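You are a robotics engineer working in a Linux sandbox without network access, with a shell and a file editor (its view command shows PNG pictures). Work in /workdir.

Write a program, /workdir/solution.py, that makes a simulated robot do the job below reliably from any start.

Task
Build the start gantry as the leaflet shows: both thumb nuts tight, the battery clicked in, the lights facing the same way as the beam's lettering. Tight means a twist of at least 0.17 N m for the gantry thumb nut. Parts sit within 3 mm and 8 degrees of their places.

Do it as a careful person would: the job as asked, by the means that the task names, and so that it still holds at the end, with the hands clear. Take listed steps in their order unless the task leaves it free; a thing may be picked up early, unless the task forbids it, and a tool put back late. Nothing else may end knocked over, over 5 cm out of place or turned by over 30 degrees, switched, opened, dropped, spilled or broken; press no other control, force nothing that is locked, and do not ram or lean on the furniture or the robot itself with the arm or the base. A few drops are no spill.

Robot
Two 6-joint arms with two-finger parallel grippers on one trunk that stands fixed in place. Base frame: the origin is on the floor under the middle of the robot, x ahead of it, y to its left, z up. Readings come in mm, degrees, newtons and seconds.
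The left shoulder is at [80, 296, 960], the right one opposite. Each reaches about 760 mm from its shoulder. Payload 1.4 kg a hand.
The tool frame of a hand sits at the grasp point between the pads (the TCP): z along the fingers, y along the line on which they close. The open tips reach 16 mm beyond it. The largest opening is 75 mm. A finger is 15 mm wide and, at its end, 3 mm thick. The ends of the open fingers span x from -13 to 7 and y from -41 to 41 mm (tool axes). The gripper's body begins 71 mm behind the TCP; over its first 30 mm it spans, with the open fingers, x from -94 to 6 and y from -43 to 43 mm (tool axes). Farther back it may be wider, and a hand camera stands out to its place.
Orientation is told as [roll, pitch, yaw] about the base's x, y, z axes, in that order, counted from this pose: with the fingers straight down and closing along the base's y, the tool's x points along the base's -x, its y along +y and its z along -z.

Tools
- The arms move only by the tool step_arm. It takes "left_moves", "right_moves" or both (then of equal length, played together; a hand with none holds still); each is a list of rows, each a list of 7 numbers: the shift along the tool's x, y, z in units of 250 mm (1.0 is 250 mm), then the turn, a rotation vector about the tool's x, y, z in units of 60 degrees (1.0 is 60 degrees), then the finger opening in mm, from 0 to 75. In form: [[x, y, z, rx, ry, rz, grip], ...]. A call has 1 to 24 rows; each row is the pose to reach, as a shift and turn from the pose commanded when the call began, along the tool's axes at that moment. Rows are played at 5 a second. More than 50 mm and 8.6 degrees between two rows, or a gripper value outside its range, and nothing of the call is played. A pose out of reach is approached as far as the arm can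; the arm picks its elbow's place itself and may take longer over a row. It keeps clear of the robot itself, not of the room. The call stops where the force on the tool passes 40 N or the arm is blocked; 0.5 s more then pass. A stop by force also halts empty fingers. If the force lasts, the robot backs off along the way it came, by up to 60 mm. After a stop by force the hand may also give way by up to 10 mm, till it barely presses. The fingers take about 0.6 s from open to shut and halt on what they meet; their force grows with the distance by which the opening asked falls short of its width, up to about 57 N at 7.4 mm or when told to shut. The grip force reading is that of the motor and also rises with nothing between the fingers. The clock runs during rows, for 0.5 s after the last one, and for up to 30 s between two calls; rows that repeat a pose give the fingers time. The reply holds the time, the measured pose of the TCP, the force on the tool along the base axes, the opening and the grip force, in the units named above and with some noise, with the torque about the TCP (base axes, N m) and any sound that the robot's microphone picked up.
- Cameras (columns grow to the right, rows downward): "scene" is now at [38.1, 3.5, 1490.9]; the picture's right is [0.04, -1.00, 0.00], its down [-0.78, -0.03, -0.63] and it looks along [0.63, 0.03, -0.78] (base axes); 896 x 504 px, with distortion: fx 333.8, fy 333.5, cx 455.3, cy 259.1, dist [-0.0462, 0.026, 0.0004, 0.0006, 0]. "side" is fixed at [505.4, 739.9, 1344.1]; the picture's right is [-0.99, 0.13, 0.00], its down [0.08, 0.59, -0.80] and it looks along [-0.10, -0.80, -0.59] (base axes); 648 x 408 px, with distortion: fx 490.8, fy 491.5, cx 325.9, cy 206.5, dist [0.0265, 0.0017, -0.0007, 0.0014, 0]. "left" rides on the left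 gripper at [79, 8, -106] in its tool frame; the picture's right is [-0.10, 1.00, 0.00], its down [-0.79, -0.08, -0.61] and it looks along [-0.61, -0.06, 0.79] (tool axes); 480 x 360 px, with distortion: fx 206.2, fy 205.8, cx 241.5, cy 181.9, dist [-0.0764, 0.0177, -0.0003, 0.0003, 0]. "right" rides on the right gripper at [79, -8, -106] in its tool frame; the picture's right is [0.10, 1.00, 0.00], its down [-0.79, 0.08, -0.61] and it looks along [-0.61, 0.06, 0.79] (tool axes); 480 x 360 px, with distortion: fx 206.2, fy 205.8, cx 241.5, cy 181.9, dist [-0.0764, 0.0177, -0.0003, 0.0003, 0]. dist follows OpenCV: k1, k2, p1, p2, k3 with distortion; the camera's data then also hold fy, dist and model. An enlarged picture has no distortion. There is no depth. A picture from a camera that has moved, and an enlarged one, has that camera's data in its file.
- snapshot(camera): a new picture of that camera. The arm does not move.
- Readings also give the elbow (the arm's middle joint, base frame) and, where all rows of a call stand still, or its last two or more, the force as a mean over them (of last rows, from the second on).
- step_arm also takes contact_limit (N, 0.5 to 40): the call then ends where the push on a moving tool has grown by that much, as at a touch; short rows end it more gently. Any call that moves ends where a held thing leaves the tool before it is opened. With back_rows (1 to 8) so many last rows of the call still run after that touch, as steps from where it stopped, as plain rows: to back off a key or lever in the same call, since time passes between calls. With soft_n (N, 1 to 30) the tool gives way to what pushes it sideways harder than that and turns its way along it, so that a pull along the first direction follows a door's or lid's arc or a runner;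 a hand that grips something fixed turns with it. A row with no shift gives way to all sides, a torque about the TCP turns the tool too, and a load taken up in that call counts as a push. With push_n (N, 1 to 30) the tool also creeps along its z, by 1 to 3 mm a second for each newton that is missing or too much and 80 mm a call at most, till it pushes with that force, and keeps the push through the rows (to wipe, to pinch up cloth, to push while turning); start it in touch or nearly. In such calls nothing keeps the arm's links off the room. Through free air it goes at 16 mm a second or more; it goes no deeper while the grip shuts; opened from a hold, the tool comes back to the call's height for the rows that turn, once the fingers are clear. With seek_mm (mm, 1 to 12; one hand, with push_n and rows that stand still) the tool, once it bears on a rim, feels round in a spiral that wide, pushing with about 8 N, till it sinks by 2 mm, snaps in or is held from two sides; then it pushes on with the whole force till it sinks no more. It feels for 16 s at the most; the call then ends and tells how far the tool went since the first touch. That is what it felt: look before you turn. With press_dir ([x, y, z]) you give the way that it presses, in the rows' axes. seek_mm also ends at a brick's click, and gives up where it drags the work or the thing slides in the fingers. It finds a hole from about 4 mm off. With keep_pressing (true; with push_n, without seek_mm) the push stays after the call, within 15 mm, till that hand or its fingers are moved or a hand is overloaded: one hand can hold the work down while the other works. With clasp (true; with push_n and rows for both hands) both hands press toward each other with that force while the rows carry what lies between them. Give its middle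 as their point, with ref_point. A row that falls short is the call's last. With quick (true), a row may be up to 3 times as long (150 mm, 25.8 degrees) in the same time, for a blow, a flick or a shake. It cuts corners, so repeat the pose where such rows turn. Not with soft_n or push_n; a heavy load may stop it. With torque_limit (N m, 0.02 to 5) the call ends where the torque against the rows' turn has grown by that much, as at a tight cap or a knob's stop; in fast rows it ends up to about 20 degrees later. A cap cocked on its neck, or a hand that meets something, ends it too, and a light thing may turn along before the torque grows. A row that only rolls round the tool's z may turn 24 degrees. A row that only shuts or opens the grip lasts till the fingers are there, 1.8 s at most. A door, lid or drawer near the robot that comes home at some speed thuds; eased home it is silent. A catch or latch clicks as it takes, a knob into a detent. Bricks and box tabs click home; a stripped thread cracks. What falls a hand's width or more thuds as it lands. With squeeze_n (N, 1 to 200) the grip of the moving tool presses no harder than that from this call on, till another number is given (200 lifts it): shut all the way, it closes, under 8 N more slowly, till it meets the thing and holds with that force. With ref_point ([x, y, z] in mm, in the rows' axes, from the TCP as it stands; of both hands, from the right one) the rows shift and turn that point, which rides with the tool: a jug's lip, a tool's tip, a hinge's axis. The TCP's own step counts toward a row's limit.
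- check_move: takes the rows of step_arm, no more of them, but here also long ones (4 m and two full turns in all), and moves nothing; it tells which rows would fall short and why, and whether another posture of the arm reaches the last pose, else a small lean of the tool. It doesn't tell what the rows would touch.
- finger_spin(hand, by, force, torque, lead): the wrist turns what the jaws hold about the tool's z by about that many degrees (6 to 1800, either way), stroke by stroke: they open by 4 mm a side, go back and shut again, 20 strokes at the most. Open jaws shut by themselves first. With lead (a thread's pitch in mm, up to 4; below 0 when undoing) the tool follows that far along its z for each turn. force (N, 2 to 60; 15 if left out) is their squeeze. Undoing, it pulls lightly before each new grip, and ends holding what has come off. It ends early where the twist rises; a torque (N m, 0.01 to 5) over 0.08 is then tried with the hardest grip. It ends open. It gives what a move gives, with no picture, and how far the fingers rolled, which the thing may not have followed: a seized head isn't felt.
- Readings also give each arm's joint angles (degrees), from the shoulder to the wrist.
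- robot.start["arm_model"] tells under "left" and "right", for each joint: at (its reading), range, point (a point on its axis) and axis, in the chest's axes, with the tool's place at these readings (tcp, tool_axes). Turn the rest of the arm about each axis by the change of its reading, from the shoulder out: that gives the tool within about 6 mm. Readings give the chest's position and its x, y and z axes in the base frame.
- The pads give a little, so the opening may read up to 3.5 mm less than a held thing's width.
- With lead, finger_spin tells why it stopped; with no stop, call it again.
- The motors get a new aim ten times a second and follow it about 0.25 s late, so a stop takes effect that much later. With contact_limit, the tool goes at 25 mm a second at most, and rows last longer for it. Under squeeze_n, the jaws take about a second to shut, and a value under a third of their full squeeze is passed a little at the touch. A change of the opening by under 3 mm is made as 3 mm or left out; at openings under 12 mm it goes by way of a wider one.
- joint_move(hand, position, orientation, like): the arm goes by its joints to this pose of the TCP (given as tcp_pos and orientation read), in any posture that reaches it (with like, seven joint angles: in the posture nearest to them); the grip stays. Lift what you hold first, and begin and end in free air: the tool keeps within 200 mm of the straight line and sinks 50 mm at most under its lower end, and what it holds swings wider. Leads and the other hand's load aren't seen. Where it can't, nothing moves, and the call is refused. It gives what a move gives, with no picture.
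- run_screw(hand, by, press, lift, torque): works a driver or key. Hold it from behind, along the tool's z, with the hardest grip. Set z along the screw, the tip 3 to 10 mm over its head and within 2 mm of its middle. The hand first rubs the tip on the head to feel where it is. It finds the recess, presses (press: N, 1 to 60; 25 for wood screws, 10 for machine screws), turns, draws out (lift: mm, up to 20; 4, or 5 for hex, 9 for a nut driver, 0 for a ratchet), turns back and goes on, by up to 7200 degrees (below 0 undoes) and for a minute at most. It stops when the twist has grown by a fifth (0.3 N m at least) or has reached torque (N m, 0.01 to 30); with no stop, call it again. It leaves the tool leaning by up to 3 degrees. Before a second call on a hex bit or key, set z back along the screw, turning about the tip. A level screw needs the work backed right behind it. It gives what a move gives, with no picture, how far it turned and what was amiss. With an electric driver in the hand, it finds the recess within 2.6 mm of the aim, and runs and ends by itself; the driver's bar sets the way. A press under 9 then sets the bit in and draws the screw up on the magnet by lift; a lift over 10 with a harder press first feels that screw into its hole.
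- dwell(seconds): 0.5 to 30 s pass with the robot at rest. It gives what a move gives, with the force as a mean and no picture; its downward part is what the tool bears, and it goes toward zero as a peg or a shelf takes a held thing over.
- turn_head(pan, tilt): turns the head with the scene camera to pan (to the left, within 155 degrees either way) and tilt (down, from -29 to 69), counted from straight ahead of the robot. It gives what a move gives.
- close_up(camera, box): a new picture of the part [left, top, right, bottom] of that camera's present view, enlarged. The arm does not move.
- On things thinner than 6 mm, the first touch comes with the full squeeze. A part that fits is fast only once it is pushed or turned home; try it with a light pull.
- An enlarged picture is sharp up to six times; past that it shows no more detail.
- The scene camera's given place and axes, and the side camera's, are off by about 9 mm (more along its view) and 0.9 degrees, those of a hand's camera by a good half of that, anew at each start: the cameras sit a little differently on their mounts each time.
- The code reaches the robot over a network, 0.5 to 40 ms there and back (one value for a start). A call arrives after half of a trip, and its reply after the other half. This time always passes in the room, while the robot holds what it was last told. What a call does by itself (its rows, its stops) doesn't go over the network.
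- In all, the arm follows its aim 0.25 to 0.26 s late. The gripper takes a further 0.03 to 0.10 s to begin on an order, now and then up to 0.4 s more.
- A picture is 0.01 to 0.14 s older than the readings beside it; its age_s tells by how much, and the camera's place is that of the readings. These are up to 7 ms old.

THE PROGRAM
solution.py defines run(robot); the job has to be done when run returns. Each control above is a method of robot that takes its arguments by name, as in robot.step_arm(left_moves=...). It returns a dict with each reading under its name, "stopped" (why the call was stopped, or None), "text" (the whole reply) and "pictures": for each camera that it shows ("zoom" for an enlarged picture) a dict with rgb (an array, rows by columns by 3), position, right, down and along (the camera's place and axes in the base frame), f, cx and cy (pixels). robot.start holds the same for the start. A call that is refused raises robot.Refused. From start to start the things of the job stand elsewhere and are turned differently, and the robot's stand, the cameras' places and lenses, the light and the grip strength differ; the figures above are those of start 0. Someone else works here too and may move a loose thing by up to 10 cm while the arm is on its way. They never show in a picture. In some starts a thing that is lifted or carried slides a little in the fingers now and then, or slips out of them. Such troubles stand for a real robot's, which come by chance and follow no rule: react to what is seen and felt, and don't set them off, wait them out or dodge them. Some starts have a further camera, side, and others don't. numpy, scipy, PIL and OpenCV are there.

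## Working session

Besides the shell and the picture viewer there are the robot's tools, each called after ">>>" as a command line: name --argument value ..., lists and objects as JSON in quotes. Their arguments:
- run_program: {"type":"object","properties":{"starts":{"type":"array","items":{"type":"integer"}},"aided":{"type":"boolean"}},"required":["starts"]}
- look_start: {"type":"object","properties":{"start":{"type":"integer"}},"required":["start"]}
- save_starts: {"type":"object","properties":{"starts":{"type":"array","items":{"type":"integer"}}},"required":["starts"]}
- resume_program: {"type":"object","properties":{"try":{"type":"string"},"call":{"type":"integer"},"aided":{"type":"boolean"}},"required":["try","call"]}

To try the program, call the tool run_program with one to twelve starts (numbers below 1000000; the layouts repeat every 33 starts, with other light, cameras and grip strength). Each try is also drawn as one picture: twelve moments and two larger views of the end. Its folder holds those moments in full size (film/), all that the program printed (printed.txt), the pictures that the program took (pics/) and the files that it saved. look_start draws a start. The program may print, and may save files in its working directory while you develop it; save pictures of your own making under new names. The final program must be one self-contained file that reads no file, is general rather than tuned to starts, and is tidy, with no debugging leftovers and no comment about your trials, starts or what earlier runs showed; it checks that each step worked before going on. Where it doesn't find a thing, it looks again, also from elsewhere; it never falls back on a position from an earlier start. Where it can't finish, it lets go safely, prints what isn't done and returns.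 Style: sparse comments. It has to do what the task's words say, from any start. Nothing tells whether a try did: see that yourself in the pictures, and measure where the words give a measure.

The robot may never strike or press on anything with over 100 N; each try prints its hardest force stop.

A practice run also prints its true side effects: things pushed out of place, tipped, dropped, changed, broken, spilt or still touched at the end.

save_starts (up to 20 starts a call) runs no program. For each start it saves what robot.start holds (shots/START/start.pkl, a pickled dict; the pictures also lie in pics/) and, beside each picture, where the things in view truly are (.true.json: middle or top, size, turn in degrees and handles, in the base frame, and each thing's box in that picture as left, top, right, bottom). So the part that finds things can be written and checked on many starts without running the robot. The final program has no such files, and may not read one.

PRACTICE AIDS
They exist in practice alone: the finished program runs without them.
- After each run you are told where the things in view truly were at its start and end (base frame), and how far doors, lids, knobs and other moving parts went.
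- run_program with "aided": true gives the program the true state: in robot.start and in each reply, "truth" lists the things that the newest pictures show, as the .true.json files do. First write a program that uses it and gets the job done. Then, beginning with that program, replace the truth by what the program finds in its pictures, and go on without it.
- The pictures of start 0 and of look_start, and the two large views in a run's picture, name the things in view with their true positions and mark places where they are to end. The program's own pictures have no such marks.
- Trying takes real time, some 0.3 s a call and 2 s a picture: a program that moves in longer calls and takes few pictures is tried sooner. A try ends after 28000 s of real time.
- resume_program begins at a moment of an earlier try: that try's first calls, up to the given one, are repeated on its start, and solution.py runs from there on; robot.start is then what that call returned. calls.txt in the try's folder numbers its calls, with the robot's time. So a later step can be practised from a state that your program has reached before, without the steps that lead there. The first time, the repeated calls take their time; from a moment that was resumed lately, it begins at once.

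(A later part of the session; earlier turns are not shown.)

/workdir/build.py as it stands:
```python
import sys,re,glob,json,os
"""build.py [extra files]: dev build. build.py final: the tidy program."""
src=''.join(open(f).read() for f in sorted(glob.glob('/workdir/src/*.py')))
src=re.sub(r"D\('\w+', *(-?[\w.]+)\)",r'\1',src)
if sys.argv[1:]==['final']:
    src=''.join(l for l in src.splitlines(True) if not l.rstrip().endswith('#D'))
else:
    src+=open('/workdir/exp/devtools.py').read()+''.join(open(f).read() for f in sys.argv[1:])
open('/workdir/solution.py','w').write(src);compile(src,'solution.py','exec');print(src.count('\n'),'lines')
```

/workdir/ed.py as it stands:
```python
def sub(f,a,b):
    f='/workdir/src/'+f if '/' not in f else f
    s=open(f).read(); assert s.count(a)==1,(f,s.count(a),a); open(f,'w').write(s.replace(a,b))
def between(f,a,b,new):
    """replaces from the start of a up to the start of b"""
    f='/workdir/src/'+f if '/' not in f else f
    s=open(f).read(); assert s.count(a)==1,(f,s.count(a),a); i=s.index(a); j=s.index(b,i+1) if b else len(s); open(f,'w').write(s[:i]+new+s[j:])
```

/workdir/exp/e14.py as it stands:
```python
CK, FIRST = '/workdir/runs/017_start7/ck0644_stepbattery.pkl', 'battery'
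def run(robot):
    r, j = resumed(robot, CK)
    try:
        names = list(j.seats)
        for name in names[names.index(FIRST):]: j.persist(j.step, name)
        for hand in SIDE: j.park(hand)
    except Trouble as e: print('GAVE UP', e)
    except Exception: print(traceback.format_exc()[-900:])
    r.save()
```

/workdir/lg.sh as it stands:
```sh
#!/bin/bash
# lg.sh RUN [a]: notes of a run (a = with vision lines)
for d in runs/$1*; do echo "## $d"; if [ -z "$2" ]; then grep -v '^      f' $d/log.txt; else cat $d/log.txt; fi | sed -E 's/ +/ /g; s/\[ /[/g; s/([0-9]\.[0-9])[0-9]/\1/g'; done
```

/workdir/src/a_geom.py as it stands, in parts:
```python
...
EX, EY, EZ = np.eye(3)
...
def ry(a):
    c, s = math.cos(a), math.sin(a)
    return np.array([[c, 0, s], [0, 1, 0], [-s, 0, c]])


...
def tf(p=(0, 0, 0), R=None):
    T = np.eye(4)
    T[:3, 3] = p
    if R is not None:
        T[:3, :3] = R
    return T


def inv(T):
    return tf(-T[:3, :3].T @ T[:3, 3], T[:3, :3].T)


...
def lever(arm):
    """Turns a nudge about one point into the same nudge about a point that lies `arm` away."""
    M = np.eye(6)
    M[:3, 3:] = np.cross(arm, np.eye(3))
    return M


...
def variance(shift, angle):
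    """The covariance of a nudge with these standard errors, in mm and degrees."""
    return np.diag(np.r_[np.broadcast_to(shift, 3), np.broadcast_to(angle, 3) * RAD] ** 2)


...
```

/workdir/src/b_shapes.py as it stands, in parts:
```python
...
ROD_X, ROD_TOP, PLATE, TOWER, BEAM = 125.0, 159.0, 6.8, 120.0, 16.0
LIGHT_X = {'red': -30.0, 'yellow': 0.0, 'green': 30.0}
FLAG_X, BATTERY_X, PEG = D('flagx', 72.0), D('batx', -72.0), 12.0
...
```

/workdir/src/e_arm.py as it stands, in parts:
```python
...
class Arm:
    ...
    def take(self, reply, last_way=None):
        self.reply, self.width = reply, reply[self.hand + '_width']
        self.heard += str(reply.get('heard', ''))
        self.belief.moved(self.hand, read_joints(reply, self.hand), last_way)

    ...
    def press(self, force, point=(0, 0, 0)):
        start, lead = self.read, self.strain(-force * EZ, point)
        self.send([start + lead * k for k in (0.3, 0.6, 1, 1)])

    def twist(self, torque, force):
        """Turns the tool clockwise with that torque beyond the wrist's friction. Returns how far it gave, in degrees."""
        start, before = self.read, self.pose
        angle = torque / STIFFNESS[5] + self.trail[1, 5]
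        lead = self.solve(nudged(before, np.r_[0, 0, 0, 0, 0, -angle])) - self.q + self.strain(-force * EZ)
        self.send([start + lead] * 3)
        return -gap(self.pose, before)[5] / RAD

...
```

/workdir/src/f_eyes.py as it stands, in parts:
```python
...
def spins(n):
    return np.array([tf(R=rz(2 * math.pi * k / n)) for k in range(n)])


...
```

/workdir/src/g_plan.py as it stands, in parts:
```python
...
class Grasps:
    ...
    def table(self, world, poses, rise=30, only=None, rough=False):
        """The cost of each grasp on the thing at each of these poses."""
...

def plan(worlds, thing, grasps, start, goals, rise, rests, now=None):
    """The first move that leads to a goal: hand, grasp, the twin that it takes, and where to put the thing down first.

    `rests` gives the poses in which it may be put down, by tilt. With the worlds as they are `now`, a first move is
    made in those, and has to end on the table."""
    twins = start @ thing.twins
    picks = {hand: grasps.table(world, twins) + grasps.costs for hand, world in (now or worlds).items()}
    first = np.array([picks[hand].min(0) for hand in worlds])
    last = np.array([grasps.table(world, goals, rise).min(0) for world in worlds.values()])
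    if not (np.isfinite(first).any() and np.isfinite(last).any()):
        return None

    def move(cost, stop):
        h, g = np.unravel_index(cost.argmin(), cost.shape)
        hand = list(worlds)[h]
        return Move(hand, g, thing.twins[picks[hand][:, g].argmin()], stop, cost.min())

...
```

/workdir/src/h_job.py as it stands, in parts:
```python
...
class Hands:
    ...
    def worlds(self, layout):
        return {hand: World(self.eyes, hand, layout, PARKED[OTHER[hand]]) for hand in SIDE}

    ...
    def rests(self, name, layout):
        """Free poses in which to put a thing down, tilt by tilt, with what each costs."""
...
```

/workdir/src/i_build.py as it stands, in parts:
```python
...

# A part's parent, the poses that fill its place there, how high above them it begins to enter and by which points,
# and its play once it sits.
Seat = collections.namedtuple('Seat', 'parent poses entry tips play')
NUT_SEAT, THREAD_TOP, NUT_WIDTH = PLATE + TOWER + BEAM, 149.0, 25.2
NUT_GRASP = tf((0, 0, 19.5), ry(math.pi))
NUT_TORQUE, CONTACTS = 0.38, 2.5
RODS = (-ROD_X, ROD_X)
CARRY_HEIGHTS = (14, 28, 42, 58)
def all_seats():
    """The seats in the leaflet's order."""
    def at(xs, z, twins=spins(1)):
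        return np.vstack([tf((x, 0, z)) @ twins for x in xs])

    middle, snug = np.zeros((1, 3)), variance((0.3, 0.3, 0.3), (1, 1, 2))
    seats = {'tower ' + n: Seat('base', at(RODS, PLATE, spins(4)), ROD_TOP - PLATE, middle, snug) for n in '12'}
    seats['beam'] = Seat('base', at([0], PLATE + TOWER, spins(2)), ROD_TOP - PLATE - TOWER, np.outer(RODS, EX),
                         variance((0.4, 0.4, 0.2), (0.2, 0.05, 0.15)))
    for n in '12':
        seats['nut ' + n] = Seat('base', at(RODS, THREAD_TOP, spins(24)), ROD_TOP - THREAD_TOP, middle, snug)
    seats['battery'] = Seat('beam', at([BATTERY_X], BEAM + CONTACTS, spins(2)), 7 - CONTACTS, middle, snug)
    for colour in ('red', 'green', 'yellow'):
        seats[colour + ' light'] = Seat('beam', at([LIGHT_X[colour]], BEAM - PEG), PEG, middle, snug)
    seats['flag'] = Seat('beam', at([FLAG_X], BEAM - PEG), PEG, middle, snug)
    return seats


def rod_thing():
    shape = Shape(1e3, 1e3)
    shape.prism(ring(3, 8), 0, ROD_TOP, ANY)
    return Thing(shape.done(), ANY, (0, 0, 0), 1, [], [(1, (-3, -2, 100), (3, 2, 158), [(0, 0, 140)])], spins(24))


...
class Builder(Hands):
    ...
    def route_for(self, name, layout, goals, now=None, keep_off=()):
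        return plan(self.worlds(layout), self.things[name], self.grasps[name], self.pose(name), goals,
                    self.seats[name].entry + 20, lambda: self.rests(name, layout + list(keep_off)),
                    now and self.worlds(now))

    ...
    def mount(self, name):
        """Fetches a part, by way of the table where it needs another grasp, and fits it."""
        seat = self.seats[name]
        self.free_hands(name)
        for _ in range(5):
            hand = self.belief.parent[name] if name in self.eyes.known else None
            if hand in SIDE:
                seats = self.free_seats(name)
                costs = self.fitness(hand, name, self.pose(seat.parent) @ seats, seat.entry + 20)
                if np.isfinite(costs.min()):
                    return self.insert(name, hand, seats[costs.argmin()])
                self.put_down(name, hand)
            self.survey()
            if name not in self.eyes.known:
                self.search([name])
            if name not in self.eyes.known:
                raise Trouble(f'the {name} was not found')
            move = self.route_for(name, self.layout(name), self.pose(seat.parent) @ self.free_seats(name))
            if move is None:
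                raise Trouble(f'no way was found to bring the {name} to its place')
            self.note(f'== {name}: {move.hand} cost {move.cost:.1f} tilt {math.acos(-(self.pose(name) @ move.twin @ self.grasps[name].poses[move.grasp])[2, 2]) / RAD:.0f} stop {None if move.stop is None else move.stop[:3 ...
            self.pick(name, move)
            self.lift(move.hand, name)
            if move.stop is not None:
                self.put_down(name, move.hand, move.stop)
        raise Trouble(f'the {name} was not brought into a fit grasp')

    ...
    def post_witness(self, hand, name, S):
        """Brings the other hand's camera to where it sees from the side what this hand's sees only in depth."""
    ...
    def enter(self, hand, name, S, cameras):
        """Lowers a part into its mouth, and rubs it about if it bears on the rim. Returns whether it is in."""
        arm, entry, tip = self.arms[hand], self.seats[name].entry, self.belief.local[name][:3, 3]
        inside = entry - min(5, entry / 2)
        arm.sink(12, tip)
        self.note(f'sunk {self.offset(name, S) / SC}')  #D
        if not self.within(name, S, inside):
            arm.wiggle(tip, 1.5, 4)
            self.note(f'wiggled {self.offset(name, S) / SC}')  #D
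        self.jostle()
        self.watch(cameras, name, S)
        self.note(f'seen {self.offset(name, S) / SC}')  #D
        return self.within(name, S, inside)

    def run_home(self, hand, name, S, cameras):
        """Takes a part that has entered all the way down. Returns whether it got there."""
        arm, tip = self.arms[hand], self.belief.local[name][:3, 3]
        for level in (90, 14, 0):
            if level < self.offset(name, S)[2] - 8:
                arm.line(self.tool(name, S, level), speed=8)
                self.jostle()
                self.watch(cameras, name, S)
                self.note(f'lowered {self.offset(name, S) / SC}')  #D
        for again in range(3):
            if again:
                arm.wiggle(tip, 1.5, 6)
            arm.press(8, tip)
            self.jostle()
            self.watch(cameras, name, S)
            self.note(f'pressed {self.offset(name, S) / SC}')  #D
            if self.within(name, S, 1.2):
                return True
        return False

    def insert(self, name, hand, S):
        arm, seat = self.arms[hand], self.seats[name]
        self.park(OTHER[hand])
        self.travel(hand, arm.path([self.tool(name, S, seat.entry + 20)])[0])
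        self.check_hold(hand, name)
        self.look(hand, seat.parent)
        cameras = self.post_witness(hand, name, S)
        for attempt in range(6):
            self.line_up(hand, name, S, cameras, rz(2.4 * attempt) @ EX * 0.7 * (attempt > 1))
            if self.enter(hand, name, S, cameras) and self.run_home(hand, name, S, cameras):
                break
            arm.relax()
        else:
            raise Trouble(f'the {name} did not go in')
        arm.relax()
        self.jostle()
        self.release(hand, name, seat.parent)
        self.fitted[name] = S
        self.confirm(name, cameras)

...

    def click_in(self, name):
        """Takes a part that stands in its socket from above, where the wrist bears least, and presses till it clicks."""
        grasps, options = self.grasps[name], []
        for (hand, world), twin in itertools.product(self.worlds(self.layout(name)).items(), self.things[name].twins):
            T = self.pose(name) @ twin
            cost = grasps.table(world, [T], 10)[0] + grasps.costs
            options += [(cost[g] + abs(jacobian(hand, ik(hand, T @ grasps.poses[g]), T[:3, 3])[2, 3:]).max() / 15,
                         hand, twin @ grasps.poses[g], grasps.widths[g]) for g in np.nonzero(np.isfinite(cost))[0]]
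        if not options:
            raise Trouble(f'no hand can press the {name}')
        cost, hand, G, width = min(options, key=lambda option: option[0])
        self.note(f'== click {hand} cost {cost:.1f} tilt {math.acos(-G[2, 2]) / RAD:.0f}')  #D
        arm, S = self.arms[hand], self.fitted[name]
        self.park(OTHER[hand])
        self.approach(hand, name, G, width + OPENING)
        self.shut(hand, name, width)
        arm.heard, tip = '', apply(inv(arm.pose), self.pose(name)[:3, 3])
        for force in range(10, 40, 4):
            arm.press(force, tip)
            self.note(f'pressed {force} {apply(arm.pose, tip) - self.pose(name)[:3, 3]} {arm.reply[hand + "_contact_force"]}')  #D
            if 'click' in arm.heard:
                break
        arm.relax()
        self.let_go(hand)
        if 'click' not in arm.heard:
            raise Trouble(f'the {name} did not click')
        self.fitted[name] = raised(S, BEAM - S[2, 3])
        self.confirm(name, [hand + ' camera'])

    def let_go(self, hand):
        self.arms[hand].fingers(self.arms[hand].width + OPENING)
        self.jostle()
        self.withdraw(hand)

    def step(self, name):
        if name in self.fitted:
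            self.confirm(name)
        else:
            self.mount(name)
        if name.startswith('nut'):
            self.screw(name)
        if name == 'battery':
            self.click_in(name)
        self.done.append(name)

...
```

View /workdir/v/m.png

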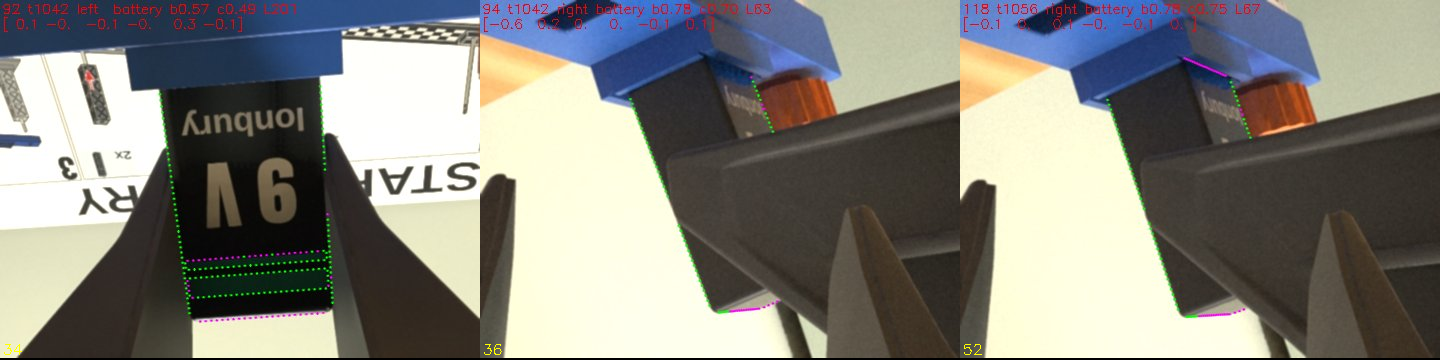

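```bash
cd /workdir && ./lg.sh 019 | head -30; cat src/c_vision.py
```

```text
## runs/019_start7
 951 [2] == battery: left cost 6.1 tilt 0 stop [340. 343. 748.5]
 970 [13] width 25.1 of 26.0 force 59.5
 979 [23] put down at height -0.5 off [-6.6 0.8 -0.1 -0.4 1.5 0.5]
 983 [28] == battery: left cost 2.1 tilt 15 stop None
 998 [39] width 25.3 of 26.0 force 59.8
 1006 [45] witness merit 0.9 of 6 from [-85.2 -209.1 70.0]
 1036 [88] aligned 3 [0.1 0.3 7.1 2.0 -0.6 -0.6] way [0.1 -0.1] sd [0.2 0.4 0.3 0.1 0.1 0.2]
 1037 [89] sunk [0.1 1.5 3.3 2.2 -0.6 -0.2]
 1042 [90] wiggled [0.0 1.3 2.3 2.1 -0.2 -0.5 ]
 1042 [94] seen [-1.0 0.7 2.4 2.2 -0.1 -0.4]
 1049 [112] aligned 2 [0.3 0.3 6.8 -0.1 0.2 -0.1] way [0.1 -0.1] sd [0.1 0.1 0.1 0.0 0.1 0.1]
 1051 [113] sunk [0.1 2.3 3.6 0.2 0.2 0.3]
 1056 [114] wiggled [-0.1 1.7 2.8 0.1 0.7 0.1]
 1056 [118] seen [-0.0 0.1 2.7 0.1 0.6 0.1]
 1061 [134] aligned 2 [0.7 0.2 6.5 -0.4 -0.2 -0.2] way [0.1 -0.1] sd [0.1 0.1 0.1 0.0 0.1 0.1]
 1063 [135] sunk [0.4 2.3 3.6 0.0 -0.3 0.3]
 1068 [136] wiggled [-0.0 1.8 2.9 -0.0 0.3 0.0]
 1068 [140] seen [-0.0 0.1 2.7 -0.0 0.2 0.0]
 1072 [151] aligned 1 [-0.0 0.6 7.9 -0.1 0.2 -0.2] way [0.1 -0.1] sd [0.1 0.1 0.1 0.0 0.1 0.1]
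 1074 [152] sunk [0.0 1.1 3.8 -0.2 0.4 -0.1]
 1078 [153] wiggled [-0.3 0.5 2.8 -0.4 1.0 -0.4]
 1078 [157] seen [-0.1 0.1 2.9 -0.4 0.9 -0.4]
 1084 [169] aligned 1 [0.4 -0.3 7.4 -0.3 -0.6 0.2 ] way [0.1 -0.1] sd [0.1 0.1 0.1 0.0 0.0 0.1]
 1085 [170] sunk [0.1 1.4 3.7 -0.0 -0.7 0.7]
 1090 [171] wiggled [-0.0 1.0 2.9 -0.2 -0.2 0.3]
 1090 [175] seen [-0.0 0.1 2.8 -0.2 -0.2 0.3]
 1095 [187] aligned 1 [0.7 0.7 7.4 -0.0 -0.2 -0.0] way [0.1 -0.1] sd [0.1 0.1 0.1 0.0 0.0 0.1]
 1097 [188] sunk [0.2 2.5 4.2 0.2 -0.2 0.4]
 1101 [189] wiggled [0.1 2.1 3.6 0.1 0.3 0.0]


# ---------------------------------------------------------------- pictures

def soft(x):
    return 1 / (1 + np.exp(-np.clip(x, -20, 20)))


class View:
    """An undistorted picture with its camera; `pose` has the picture's right, down and along as its axes."""

    def __init__(self, picture, pose, wood):
        self.pose, self.f = pose, picture['f']
        self.middle = np.array([picture['cx'], picture['cy']])
        image = cv2.GaussianBlur(picture['rgb'].astype(np.float32) + 5, (0, 0), 0.7)
        self.size = np.array(image.shape[1::-1])
        some = image[::4, ::4].reshape(-1, 3)
        u, v = np.log(some[:, 0] / some[:, 1]), np.log(some[:, 2] / some[:, 1])
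        woody = (u > 0.07) & (u < 0.4) & (v < -0.3) & (v > -0.62) & (some[:, 1] > 90)
        self.wood = np.median(some[woody], axis=0) if woody.mean() > 0.2 else np.asarray(wood)
        self.image = image * (np.array([200, 162, 106]) / self.wood).astype(np.float32)
        self.tone = np.sqrt(self.image)
        self.maps = {}

    def colour(self, kind):
        """How much each pixel looks like that colour, from 0 to 1."""
        if kind not in self.maps:
            r, g, b = cv2.split(self.image)
            u, v, light = np.log(r / g), np.log(b / g), np.maximum(r, g)
            plain = soft((0.36 - (u - v)) / 0.04) * soft((0.3 - np.hypot(u, v + 0.08)) / 0.04)
            self.maps[kind] = {
                ANY: lambda: np.full_like(r, 0.5),
                RED: lambda: soft((u - 0.4) / 0.04) * soft((v + 0.58 * u) / 0.05),
                ORANGE: lambda: soft((u - 0.42) / 0.03) * soft((-0.58 * u - v) / 0.05) * soft((v + 1.1 + u) / 0.1),
                YELLOW: lambda: soft((0.5 - u) / 0.04) * soft((u + 0.08) / 0.03) * soft((-0.5 - 1.2 * abs(u) - v) / 0.06),
                GREEN: lambda: soft((-0.18 - u) / 0.04) * soft((-0.24 - v) / 0.04),
                TEAL: lambda: soft((-0.4 - u) / 0.07) * soft((v + 0.28) / 0.05) * soft((0.12 - v) / 0.05),
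                BLUE: lambda: soft((v - 0.16) / 0.04) * soft((v - u - 0.25) / 0.05),
                GREY: lambda: plain * soft((light - 62) / 8),
                WHITE: lambda: soft((0.46 - (u - v)) / 0.04) * soft((u + 0.2) / 0.04) * soft((light - 105) / 12),
                DARK: lambda: soft((62 - light) / 7 + plain * 8) * soft((0.65 - np.hypot(u, v)) / 0.08),
                SHADE: lambda: soft((0.62 * cv2.blur(light, (41, 41)) - light) / 8),
                CHEQUER: lambda: 2 * np.minimum(*(self.blurred(soft(x / 10) * soft((60 - r + b) / 6), 6)
                                                  for x in (b - 150, 90 - light))),
                WOOD: lambda: soft((u - v - 0.42) / 0.04) * soft((0.42 - u) / 0.03) * soft((u - 0.05) / 0.03)
                * soft((v + 0.88) / 0.05) * soft((light - 60) / 8),
            }[kind]().astype(np.float32)
        return self.maps[kind]

    def blurred(self, image, mm):
        """Blurs by so many millimetres on the table."""
        side = int(1.6 * mm * self.f / (self.pose[2, 3] - TABLE)) | 1
        for _ in range(3):
            image = cv2.blur(image, (side, side))
        return image

    def project(self, points):
        c = (np.atleast_2d(points) - self.pose[:3, 3]) @ self.pose[:3, :3]
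        depth = np.maximum(c[:, 2], 1.0)
        return c[:, :2] / depth[:, None] * self.f + self.middle, depth

    def holds(self, uv, margin=2):
        u, v = uv[..., 0], uv[..., 1]
        return (u > margin) & (v > margin) & (u < self.size[0] - 1 - margin) & (v < self.size[1] - 1 - margin)

    def ray(self, uv):
        return unit(lifted((np.atleast_2d(uv) - self.middle) / self.f, 1) @ self.pose[:3, :3].T)

    def on_plane(self, uv, z):
        d = self.ray(uv)
        return self.pose[:3, 3] + d * ((z - self.pose[2, 3]) / d[:, 2:])

    def hidden(self, points, blockers):
        out = np.zeros(len(points), bool)
        for shape, T in blockers:
            back = inv(T)
            out |= shape.hides(apply(back, points), apply(back, self.pose[:3, 3]))
        return out


def sample(image, uv):
    return cv2.remap(image, uv.astype(np.float32), None, cv2.INTER_LINEAR, borderMode=cv2.BORDER_REPLICATE)


def model_edges(view, shape, T, blockers):
    """The model's edge samples in sight, with their places, the ways across them and how they are seen."""
    E, eye = shape.edges, apply(inv(T), view.pose[:3, 3])
    sight = unit(eye - E[:, :3])
    f1, f2 = (sight * E[:, 6:9]).sum(1), (sight * E[:, 9:12]).sum(1)
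    painted = (E[:, 6:9] * E[:, 9:12]).sum(1) > 0.999
    outline = f1 * f2 < 0
    keep = outline | ((np.minimum(f1, f2) > 0.12) & (E[:, 16] > 0))
    E, sight, border = E[keep], sight[keep], (outline | painted)[keep]
    index = np.nonzero(keep)[0]  #D
    across = np.cross(E[:, 3:6], sight)
    slant = np.linalg.norm(across, axis=1)
    across = unit(across) * np.sign((across * E[:, 12:15]).sum(1))[:, None]
    P = E[:, :3] + E[:, 15:16] * np.where(border[:, None], across, unit(E[:, 12:15]))
    W = apply(T, P)
    keep = view.holds(view.project(W)[0], 3) & (slant > 0.2)
    keep[keep] = ~shape.hides(P[keep] + 0.3 * sight[keep], eye)
    keep[keep] = ~view.hidden(W[keep], blockers)
    global INDEX; INDEX = index[keep]  #D
    return (a[keep] for a in (E, P, across, border, slant))


def probes(view, shape, T, blockers=(), every=1):
    """Pixel, area and colour of the skin samples in sight; with an area below 0, of those round the outline."""
    S, eye = shape.skin[::every], apply(inv(T), view.pose[:3, 3])
    facing = (unit(eye - S[:, :3]) * S[:, 3:6]).sum(1)
    keep = (facing > 0.05) & (S[:, 7] != ANY)
    keep[keep] = ~shape.hides(S[keep, :3], eye)
    E, P, across, border, slant = (a[::2] for a in model_edges(view, shape, T, ()))
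    P = P + 0.9 * shape.grain * across
    outside = border & (E[:, 17] != ANY)
    P = 2 * P - eye
    outside[outside] = ~shape.hides(P[outside], eye)
    W = apply(T, np.vstack([S[keep, :3], P[outside]]))
    area = np.r_[(S[:, 6] * facing)[keep] * every, -3 * shape.grain * (E[:, 18] * slant)[outside]]
    seen = ~view.hidden(W, blockers)
    return view.project(W[seen])[0], area[seen], np.r_[S[keep, 7], E[outside, 17]][seen].astype(int)


def match(view, shape, T, shifts=np.zeros((1, 2)), blockers=(), every=1):
    """For each shift in pixels: the area that has its expected colour, less the area that has not."""
    uv, area, kind = probes(view, shape, T, blockers, every)
    score = np.zeros(len(shifts))
    for k in np.unique(kind):
        at, own = uv[kind == k][None] + shifts[:, None], area[kind == k]
        score += ((2 * sample(view.colour(k), at) - (own > 0)) * view.holds(at)) @ own
    return score, np.maximum(area, 0) @ view.holds(uv) + 1e-6


def seen_edges(view, shape, T, blockers, span):
    """The model's edge samples in sight, each with the picture's edges found within `span` mm across it."""
    E, P, across, border, slant = model_edges(view, shape, T, blockers)
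    if len(E) < 6:
        return None
    W, across = apply(T, P), across @ T[:3, :3].T
    uv, depth = view.project(W)
    along = view.project(W + 0.1 * E[:, 3:6] @ T[:3, :3].T)[0] - uv
    normal = unit(np.c_[along[:, 1], -along[:, 0]])
    normal *= np.sign(((view.project(W + 0.1 * across)[0] - uv) * normal).sum(1))[:, None]
    scale = view.f / depth
    half = int(max(4, span * np.median(scale) + 3))
    steps = np.arange(-half, half + 1.0)
    at = uv[:, None] + steps[None, :, None] * normal[:, None]
    along = unit(along)[:, None]
    tone = sum(sample(view.tone, at + k * along) for k in (-1.2, 0, 1.2)) / 3
    slope = np.linalg.norm(tone[:, 2:] - tone[:, :-2], axis=2) * view.holds(at[:, 1:-1], 1)
    before, here, after = slope[:, :-2], slope[:, 1:-1], slope[:, 2:]
    strength = np.where((here > before) & (here >= after), here ** 2 / (here ** 2 + 0.9 ** 2), 0)
    offset = steps[2:-2] + 0.5 * (before - after) / np.minimum(before - 2 * here + after, -1e-6) * (strength > 0)
    kind = E[:, 17].astype(int)
    for k in np.unique(kind[kind != ANY]):
        rows = kind == k
        like = sample(view.colour(k), at[rows])
        inner, outer = like[:, :-4], like[:, 4:]
        strength[rows] *= (0.1 + 0.9 * inner) * np.where(border[rows, None], 1 - 0.7 * outer, 0.2 + 0.8 * outer)
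    best = np.argsort(-strength, axis=1)[:, :6]
    global LAST; LAST = INDEX, (P - E[:, :3]) / np.maximum(E[:, 15:16], 1e-9)  #D
    return dict(P=P, uv=uv, normal=normal, scale=scale, length=E[:, 18] * slant, line=E[:, 19].astype(int),
                weight=np.minimum(E[:, 18] * slant * scale / 6, 1),
                offset=np.take_along_axis(offset, best, 1), strength=np.take_along_axis(strength, best, 1))


def edge_terms(view, e, T, width):
    """Residuals in mm, their derivatives by a nudge of T, their weights, and how well each sample is backed."""
    W = apply(T, e['P'])
    uv, depth = view.project(W)
    miss = e['offset'] - ((uv - e['uv']) * e['normal']).sum(1)[:, None]
    sigma = np.maximum(width * e['scale'], 0.7)[:, None]
    share = e['strength'] * np.exp(-0.5 * (miss / sigma) ** 2)
    total = share.sum(1)
    residual = (share * miss).sum(1) / (total + 1e-9) / e['scale']
    slope = np.c_[e['normal'], -((uv - view.middle) * e['normal']).sum(1) / view.f] @ view.pose[:3, :3].T
    J = np.c_[slope, np.cross(W - T[:3, 3], slope)]
    backing = total / (total + 0.1)
    noise = 0.25 ** 2 + (0.8 / e['scale']) ** 2 + 0.3 * width ** 2
    return residual, J, e['weight'] * backing / noise, backing


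def normal_equations(found, T, width):
    """The information and the pull on T, and how well each sample is backed.

    All edges may seem a little too far out or in, and each line a little on its own; that much says nothing."""
    M, backings = np.zeros((8, 8)), []
    for view, e in found:
        residual, J, weight, backing = edge_terms(view, e, T, width)
        A = np.c_[J, np.hypot(0.35 / e['scale'], 0.08), residual]
        own = np.hypot(0.15 / e['scale'], 0.06)
        sums = np.array([np.bincount(e['line'], weight * own * column) for column in (*A.T, own)])
        M += (A.T * weight) @ A - sums[:8] / (1 + sums[8]) @ sums[:8].T
        backings.append(backing)
    M -= np.outer(M[6], M[6]) / (1 + M[6, 6])
    return M[:6, :6], M[:6, 7], np.concatenate(backings)


Fit = collections.namedtuple('Fit', 'score pose information backed length coloured')


def fit(views, shape, T, prior, blockers=(), width=1.6, expected=None):
    """Moves T till the shape's edges lie on the pictures', starting `width` mm wide; `prior` is an information."""
    expected = T if expected is None else expected
    for width in np.geomspace(width, 0.2, max(2, round(math.log2(width / 0.1)))):
        found = [(v, seen_edges(v, shape, T, blockers, 2.5 * width)) for v in views]
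        found = [(v, e) for v, e in found if e is not None]
        if not found:
            return Fit(-1e3, T, np.zeros((6, 6)), 0.0, 0.0, 0.0)
        for _ in range(5):
            H, pull, backing = normal_equations(found, T, width)
            T = nudged(T, np.linalg.solve(H + prior, pull + prior @ gap(expected, T)))
    length = np.concatenate([e['length'] for _, e in found])
    (colour,), area = match(views[0], shape, T, blockers=blockers)
    off = gap(T, expected)
    return Fit(length @ (backing - 0.5) + colour / 12 - off @ prior @ off, T, H, np.average(backing, weights=length),
               length.sum(), colour / area)


def slide(view, shape, T, span, blockers=(), level=False):
    """Shifts T across the view, or over the table, to where its colours match best."""
    for reach, n in ((span, 8), (span / 6, 3)):
        centre = apply(T, shape.centre)
        a, b = (EX, EY) if level else view.pose[:3, :2].T
        grid = np.array([i * a + j * b for i in range(-n, n + 1) for j in range(-n, n + 1)]) * reach / n
        score, _ = match(view, shape, T, view.project(centre + grid)[0] - view.project(centre)[0], blockers)
        T = tf(grid[np.argmax(score - 0.2 * np.linalg.norm(grid, axis=1))]) @ T
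    return T


def track(views, shape, T, cov, spread, blockers, start=None):
    """The best fit of a shape that is expected at T, with that covariance and `spread` mm of doubt in its outline."""
    cov = 3 * cov + variance(0.3, 0.15)
    prior, random = np.linalg.inv(cov), np.random.default_rng(0)
    best = max((fit(views, shape, T if start is None else start, prior, blockers, width, T)
                for width in (0.5, np.clip(1.5 * spread, 1.1, 2.4))), key=lambda f: f.score)
    if best.length < 25:
        return best
    for k in range(int(np.clip(2 * spread, 1, 24))):
        if best.backed > (0.8 if spread > 6 else 0.7) and (k or spread < 1.6):
            break
        guess = nudged(best.pose if k % 2 else T, 0.5 * random.multivariate_normal(np.zeros(6), cov) * (k > 0))
        guess = slide(views[0], shape, guess, 4 + 3 * spread, blockers)
        best = max(best, fit(views, shape, guess, prior, blockers, 2.4, T), key=lambda f: f.score)
    off = gap(best.pose, T)
    if off @ prior @ off > 5:
        freer = fit(views, shape, best.pose, prior / 12, blockers, 1.6, T)
        best = freer if freer.backed > best.backed + 0.025 else best
    return best


def resting(shape, R, xy):
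    """The pose of a shape that lies on the table, turned by R, with its middle over xy."""
    low = (shape.corners @ R.T)[:, 2].min()
    return tf(np.r_[np.asarray(xy)[:2] - (R @ shape.centre)[:2], TABLE - low], R)


def guesses(view, shape, rests, heart, point, span, blockers, keep):
    """The resting poses whose colours match best, with the shape's `heart` about in line with a point."""
    found = []
    every = max(1, len(shape.skin) // 600) | 1
    grid = np.array([(i, j, 0) for i in range(-6, 7) for j in range(-6, 7)]) * span / 6
    for R, period in rests:
        centre = view.on_plane(view.project(point)[0], apply(resting(shape, R, (0, 0)), heart)[2])[0]
        shifts = view.project(centre + grid)[0] - view.project(centre)[0]
        for yaw in np.linspace(0, period * RAD, math.ceil(period / min(20, 600 / shape.reach)), endpoint=False):
            T = tf(centre, rz(yaw) @ R) @ tf(-heart)
            score, _ = match(view, shape, T, shifts, blockers, every)
            found.append((score.max(), tf(grid[score.argmax()]) @ T))
    found.sort(key=lambda f: -f[0])
    best = []
    for _, T in found:
        if len(best) < keep and all(np.linalg.norm(gap(T, B)[3:]) > 25 * RAD for B in best):
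            best.append(T)
    return best
```

```bash
cd /workdir && python3 - <<'E'
from ed import *
sub('src/i_build.py','NUT_TORQUE, CONTACTS = 0.38, 2.5','NUT_TORQUE, CONTACTS = 0.38, 5.0')
E
cat ed.py; python3 build.py exp/e14.py
```

```text
def sub(f,a,b):
    f='/workdir/src/'+f if '/' not in f else f
    s=open(f).read(); assert s.count(a)==1,(f,s.count(a),a); open(f,'w').write(s.replace(a,b))
def between(f,a,b,new):
    """replaces from the start of a up to the start of b"""
    f='/workdir/src/'+f if '/' not in f else f
    s=open(f).read(); assert s.count(a)==1,(f,s.count(a),a); i=s.index(a); j=s.index(b,i+1) if b else len(s); open(f,'w').write(s[:i]+new+s[j:])
2595 lines
```

>>> resume_program --try "017_start7" --call 644

```text
start 7: the program ran to its end; ended at 1267 s after 309 calls; force stops 0; side effects: none; picture: runs/020_start7/film.png
truly, at the start (base frame, mm): gantry base middle [452.0, 15.0, 820.0], turned -88.0 degrees; gantry beam middle [268.0, 172.0, 751.0], turned -90.0 degrees; truss tower middle [418.0, 280.0, 800.0], turned -79.0 degrees; truss tower middle [656.0, 235.0, 800.0], turned -91.0 degrees; red start light middle [475.0, -262.0, 760.0], turned 160.0 degrees; yellow start light middle [536.0, -51.0, 760.0], turned 79.0 degrees; green start light middle [344.0, 2.0, 760.0], turned 6.0 degrees; chequered flag middle [352.0, -37.0, 784.0], turned 175.0 degrees; gantry thumb nut middle [368.0, 163.0, 746.0], turned -70.0 degrees; gantry thumb nut middle [530.0, 136.0, 746.0], turned -145.0 degrees; block battery middle [407.0, 378.0, 749.0], turned 36.0 degrees; start gantry leaflet middle [653.0, -31.0, 883.0], turned -91.0 degrees
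truly, at the end (base frame, mm): gantry base middle [406.0, 10.0, 820.0], turned -84.0 degrees; gantry beam middle [406.0, 10.0, 878.0], turned -84.0 degrees; truss tower middle [393.0, 134.0, 807.0], turned -84.0 degrees; truss tower middle [418.0, -115.0, 807.0], turned -174.0 degrees; red start light middle [475.0, -262.0, 760.0], turned 160.0 degrees; yellow start light middle [536.0, -51.0, 760.0], turned 79.0 degrees; green start light middle [344.0, 2.0, 760.0], turned 6.0 degrees; chequered flag middle [472.0, 334.0, 753.0], turned -180.0 degrees; gantry thumb nut middle [418.0, -115.0, 889.0], turned 110.0 degrees; gantry thumb nut middle [394.0, 134.0, 889.0], turned 149.0 degrees; block battery middle [399.0, 81.0, 906.0], turned 93.0 degrees; start gantry leaflet middle [652.0, -34.0, 883.0], turned -90.0 degrees
truly, parts that move: pedal bin lid turns from 0 (shut) to 94 (open) degrees: -0 at the start, -0 to -0 on the way, -0 at the end
GAVE UP the battery did not click
```

```bash
cd /workdir && ./lg.sh 020 | cut -c1-200 | head -70
```

```text
## runs/020_start7
 951 [2] == battery: left cost 6.1 tilt 0 stop [340. 343. 748.5]
 970 [13] width 25.1 of 26.0 force 59.5
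 979 [23] put down at height -0.6 off [-7.3 0.4 -0.2 -0.3 1.6 0.2]
 983 [28] == battery: left cost 2.1 tilt 15 stop None
 999 [40] width 25.3 of 26.0 force 60.0
 1007 [46] witness merit 0.9 of 6 from [-85.3 -209.1 70.0]
 1018 [66] aligned 2 [0.4 0.5 4.6 -0.0 -0.1 -0.5] way [0.1 -0.1] sd [0.1 0.1 0.1 0.1 0.1 0.2]
 1020 [67] sunk [0.1 1.9 1.0 0.1 -0.0 -0.1 ]
 1025 [68] wiggled [-0.0 1.5 -0.1 -0. 0.3 -0.3 ]
 1025 [72] seen [-0.0 0.0 0.4 0.1 0.3 -0.2]
 1026 [77] pressed [-0.0 0.0 -1.0 -0.1 0.6 -0.5]
 1032 [85] seated True [-0.0 -0.0 -1.1 -0.1 0.6 -0.3]
 1032 [85] == click left cost 1.9 tilt 15
 1051 [98] width 16.3 of 17.0 force 60.1
 1052 [99] pressed 10 [-0.2 0.4 -1.0] [1.5, -2.3, 9.8]
 1054 [100] pressed 14 [-0.3 0.7 -2.4] [0.2, 0.3, 11.9]
 1055 [101] SAYS ['heard: snap']
 1055 [101] pressed 18 [-0.5 1.1 -6.0] [2.0, -1.5, 17.9]
 1056 [102] pressed 22 [-0.9 1.1 -6.8] [-3.1, 1.3, 19.4]
 1058 [103] pressed 26 [-2.7 2.2 -9.0] [-0.6, 0.4, 24.4]
 1059 [104] pressed 30 [-3.4 2.7 -13.4] [-0.4, -0.2, 28.3]
 1061 [105] pressed 34 [-3.5 2.8 -14.3] [-3.3, 1.1, 31.6]
 1062 [106] SAYS stopped in row 1 (left hand): the arm was blocked; the commanded pose is now the measured []
 1062 [107] TROUBLE stopped in row 1 (left hand): the arm was blocked; the commanded pose is now the measured one
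 1074 [117] seated True [0.5 -0.1 -0.1 -2.0 -4.9 -0.5]
 1074 [117] == click left cost 1.9 tilt 15
 1085 [127] width 16.3 of 17.0 force 60.5
 1086 [128] pressed 10 [-0.3 1.0 -1.2] [0.8, 0.3, 9.8]
 1088 [129] pressed 14 [-0.4 1.4 -1.7] [2.2, -0.5, 13.4]
 1089 [130] pressed 18 [-0.3 1.6 -2.3] [-1.8, -0.1, 17.2]
 1090 [131] pressed 22 [-0.5 2.0 -3.1] [-1.9, 1.1, 21.0]
 1092 [132] pressed 26 [-2.1 2.8 -5.0] [-1.8, -0.2, 24.1]
 1093 [133] pressed 30 [-3.0 3.2 -9.8 ] [0.4, -0.2, 27.6]
 1095 [134] SAYS stopped in row 5 (left hand): the arm was blocked; the commanded pose is now the measured []
 1096 [135] TROUBLE stopped in row 5 (left hand): the arm was blocked; the commanded pose is now the measured one
 1101 [141] seated True [0.4 0.6 1.1 6.3 0.7 -0.3]
 1101 [141] TROUBLE the battery does not sit in its place
 1105 [145] == battery: left cost 1.2 tilt 36 stop None
 1115 [154] width 25.3 of 26.0 force 59.7
 1118 [159] witness merit 0.9 of 4 from [-31.3 -234.2 24.3]
 1150 [202] aligned 3 [-0.1 -3.4 -1.4 -1.8 -1.1 -1.0] way [0.1 -0.1] sd [0.4 0.5 0.4 0.1 0.2 0.3 ]
 1151 [203] sunk [-0.3 -3.4 -2.4 -1.9 -1.0 -1.0]
 1151 [207] seen [0.0 -0.2 -1.9 -1.6 -1.1 -1.8]
 1153 [212] pressed [-0. -0.4 -2.0 -1.6 -1.1 -1.9]
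 1158 [220] seated True [-0.0 0.6 -2.4 -1.4 -0.9 -2.7]
 1158 [220] == click left cost 1.7 tilt 15
 1177 [232] width 16.3 of 17.0 force 59.9
 1178 [233] pressed 10 [-0.1 0.4 -0.9] [2.9, -1.5, 9.1]
 1179 [234] pressed 14 [-0.4 1.2 -3.7] [0.7, -0.7, 13.1]
 1181 [235] pressed 18 [-0.5 1.2 -4.2] [0.8, -0.5, 17.2]
 1182 [236] pressed 22 [-0.8 1.3 -4.5] [2.0, -0.4, 21.3]
 1183 [237] pressed 26 [-2.4 2.2 -6.4] [0.4, -0.8, 25.2]
 1185 [238] pressed 30 [-3.3 2.5 -10.4] [-0.1, -1.0, 28.7]
 1186 [239] pressed 34 [-3.1 3.0 -11.3] [-0.7, 0.1, 30.9]
 1188 [240] pressed 38 [-3.5 2.6 -11.7] [-1.2, 0.2, 36.5]
 1192 [243] TROUBLE the battery did not click
 1196 [248] seated True [0.2 0.7 0.8 5.6 0.3 -1.7]
 1196 [248] == click left cost 1.7 tilt 15
 1200 [253] TROUBLE the battery is no longer there
 1204 [258] seated True [0.1 0.7 1.1 5.4 0.2 -1.6]
 1204 [258] == click left cost 1.8 tilt 15
 1213 [268] width 16.3 of 17.0 force 60.0
 1215 [269] pressed 10 [-0.5 0.6 -1.3 ] [0.2, 0.2, 8.4]
 1216 [270] pressed 14 [-0.8 0.5 -1.8] [0.4, -0.1, 12.9]
 1217 [271] pressed 18 [-1.1 0.5 -2.1] [1.7, -1.0, 19.1]
 1219 [272] pressed 22 [-1.3 0.7 -2.7] [-0.7, 0.5, 20.7]
 1220 [273] pressed 26 [-3.2 1.8 -4.9] [-0.5, 1.0, 23.9]
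 1221 [274] pressed 30 [-4.1 2.0 -9.1] [0.6, -0.8, 28.8]
 1223 [275] pressed 34 [-4.5 2.1 -9.7] [-1.5, 0.8, 32.1]
```

```bash
cd /workdir
python3 - <<'E'
from ed import *
f='i_build.py'
between(f,"# A part's parent, the poses","RODS = (","""# A part's parent, the poses that fill its place there, how high above them it begins to enter and by which points,
# below which height it has entered, and its play once it sits.
Seat = collections.namedtuple('Seat', 'parent poses entry tips inside play')
NUT_SEAT, THREAD_TOP, NUT_WIDTH = PLATE + TOWER + BEAM, 149.0, 25.2
NUT_GRASP = tf((0, 0, 19.5), ry(math.pi))
NUT_TORQUE = 0.38
""")
between(f,"    middle, snug = np.zeros","def rod_thing","""    def seat(parent, poses, entry, inside=None, tips=np.zeros((1, 3)), play=variance((0.3, 0.3, 0.3), (1, 1, 2))):
        return Seat(parent, poses, entry, tips, inside or entry - 5, play)

    seats = {'tower ' + n: seat('base', at(RODS, PLATE, spins(4)), ROD_TOP - PLATE) for n in '12'}
    seats['beam'] = seat('base', at([0], PLATE + TOWER, spins(2)), ROD_TOP - PLATE - TOWER, tips=np.outer(RODS, EX),
                         play=variance((0.4, 0.4, 0.2), (0.2, 0.05, 0.15)))
    for n in '12':
        seats['nut ' + n] = seat('base', at(RODS, THREAD_TOP, spins(24)), ROD_TOP - THREAD_TOP)
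    seats['battery'] = seat('beam', at([BATTERY_X], BEAM, spins(2)), 7, 6.5)
    for colour in ('red', 'green', 'yellow'):
        seats[colour + ' light'] = seat('beam', at([LIGHT_X[colour]], BEAM - PEG), PEG)
    seats['flag'] = seat('beam', at([FLAG_X], BEAM - PEG), PEG)
    return seats


def fitting_cost(name, G):
    \"\"\"What it costs to fit a part in these grasps: for the hard push on the battery, the wrist has to stand over it.\"\"\"
    arm = np.linalg.norm((G @ (-44, 0, -200, 1))[..., :2], axis=-1) * (name == 'battery')
    return np.where(arm < 75, arm / 25, np.inf)


""")
sub(f,"""                    self.seats[name].entry + 20, lambda: self.rests(name, layout + list(keep_off)),
                    now and self.worlds(now))""","""                    self.seats[name].entry + 20, fitting_cost(name, self.grasps[name].poses),
                    lambda: self.rests(name, layout + list(keep_off)), now and self.worlds(now))""")
sub(f,"                if np.isfinite(costs.min()):\n                    return self.insert","                if np.isfinite(costs.min()) and np.isfinite(fitting_cost(name, inv(self.belief.local[name]))):\n                    return self.insert")
sub(f,"""        arm, entry, tip = self.arms[hand], self.seats[name].entry, self.belief.local[name][:3, 3]
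        inside = entry - min(5, entry / 2)
""","""        arm, inside, tip = self.arms[hand], self.seats[name].inside, self.belief.local[name][:3, 3]
""")
sub(f,"""        arm, tip = self.arms[hand], self.belief.local[name][:3, 3]
        for level in (90, 14, 0):""","""        arm, tip = self.arms[hand], self.belief.local[name][:3, 3]
        if name == 'battery':
            return arm.press_to_click(tip)
        for level in (90, 14, 0):""")
between(f,"    def click_in(self, name):","    def let_go","")
sub(f,"""        if name == 'battery':
            self.click_in(name)
""","")
sub(f,"        cameras = self.post_witness(hand, name, S)\n","        cameras, arm.heard = self.post_witness(hand, name, S), ''\n")
f='g_plan.py'
sub(f,"def plan(worlds, thing, grasps, start, goals, rise, rests, now=None):","def plan(worlds, thing, grasps, start, goals, rise, fitting, rests, now=None):")
sub(f,"grasps.table(world, goals, rise).min(0) for world","grasps.table(world, goals, rise).min(0) + fitting for world")
sub(f,"""    `rests` gives the poses in which it may be put down, by tilt. With the worlds as they are `now`, a first move is
    made in those, and has to end on the table.""","""    `fitting` is each grasp's further cost at a goal, and `rests` gives the poses in which the thing may be put down,
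    by tilt. With the worlds as they are `now`, a first move is made in those, and has to end on the table.""")
f='e_arm.py'
sub(f,"    def twist(self, torque, force):",'''    def press_to_click(self, point):
        """Presses harder and harder. Returns whether a catch was heard to take."""
        for force in range(9, 37, 3):
            try:
                self.press(force, point)
            except Stopped:
                pass
            if self.clicked():
                break
        return self.clicked()

    def clicked(self):
        return 'snap' in self.heard or 'click' in self.heard

    def twist(self, torque, force):''')
E
python3 build.py exp/e14.py
```

```text
2587 lines
```

>>> resume_program --try "017_start7" --call 644

```text
start 7: the program ran to its end; ended at 965 s after 19 calls; force stops 0; side effects: none; picture: runs/021_start7/film.png
truly, at the start (base frame, mm): gantry base middle [452.0, 15.0, 820.0], turned -88.0 degrees; gantry beam middle [268.0, 172.0, 751.0], turned -90.0 degrees; truss tower middle [418.0, 280.0, 800.0], turned -79.0 degrees; truss tower middle [656.0, 235.0, 800.0], turned -91.0 degrees; red start light middle [475.0, -262.0, 760.0], turned 160.0 degrees; yellow start light middle [536.0, -51.0, 760.0], turned 79.0 degrees; green start light middle [344.0, 2.0, 760.0], turned 6.0 degrees; chequered flag middle [352.0, -37.0, 784.0], turned 175.0 degrees; gantry thumb nut middle [368.0, 163.0, 746.0], turned -70.0 degrees; gantry thumb nut middle [530.0, 136.0, 746.0], turned -145.0 degrees; block battery middle [407.0, 378.0, 749.0], turned 36.0 degrees; start gantry leaflet middle [653.0, -31.0, 883.0], turned -91.0 degrees
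truly, at the end (base frame, mm): gantry base middle [431.0, -4.0, 820.0], turned -91.0 degrees; gantry beam middle [431.0, -4.0, 878.0], turned -91.0 degrees; truss tower middle [433.0, 121.0, 807.0], turned -91.0 degrees; truss tower middle [429.0, -129.0, 807.0], turned 179.0 degrees; red start light middle [475.0, -262.0, 760.0], turned 160.0 degrees; yellow start light middle [536.0, -51.0, 760.0], turned 79.0 degrees; green start light middle [344.0, 2.0, 760.0], turned 6.0 degrees; chequered flag middle [472.0, 334.0, 753.0], turned -180.0 degrees; gantry thumb nut middle [429.0, -129.0, 889.0], turned 103.0 degrees; gantry thumb nut middle [433.0, 121.0, 889.0], turned 142.0 degrees; block battery middle [407.0, 378.0, 749.0], turned 36.0 degrees; start gantry leaflet middle [652.0, -34.0, 883.0], turned -90.0 degrees
GAVE UP no way was found to bring the battery to its place
```

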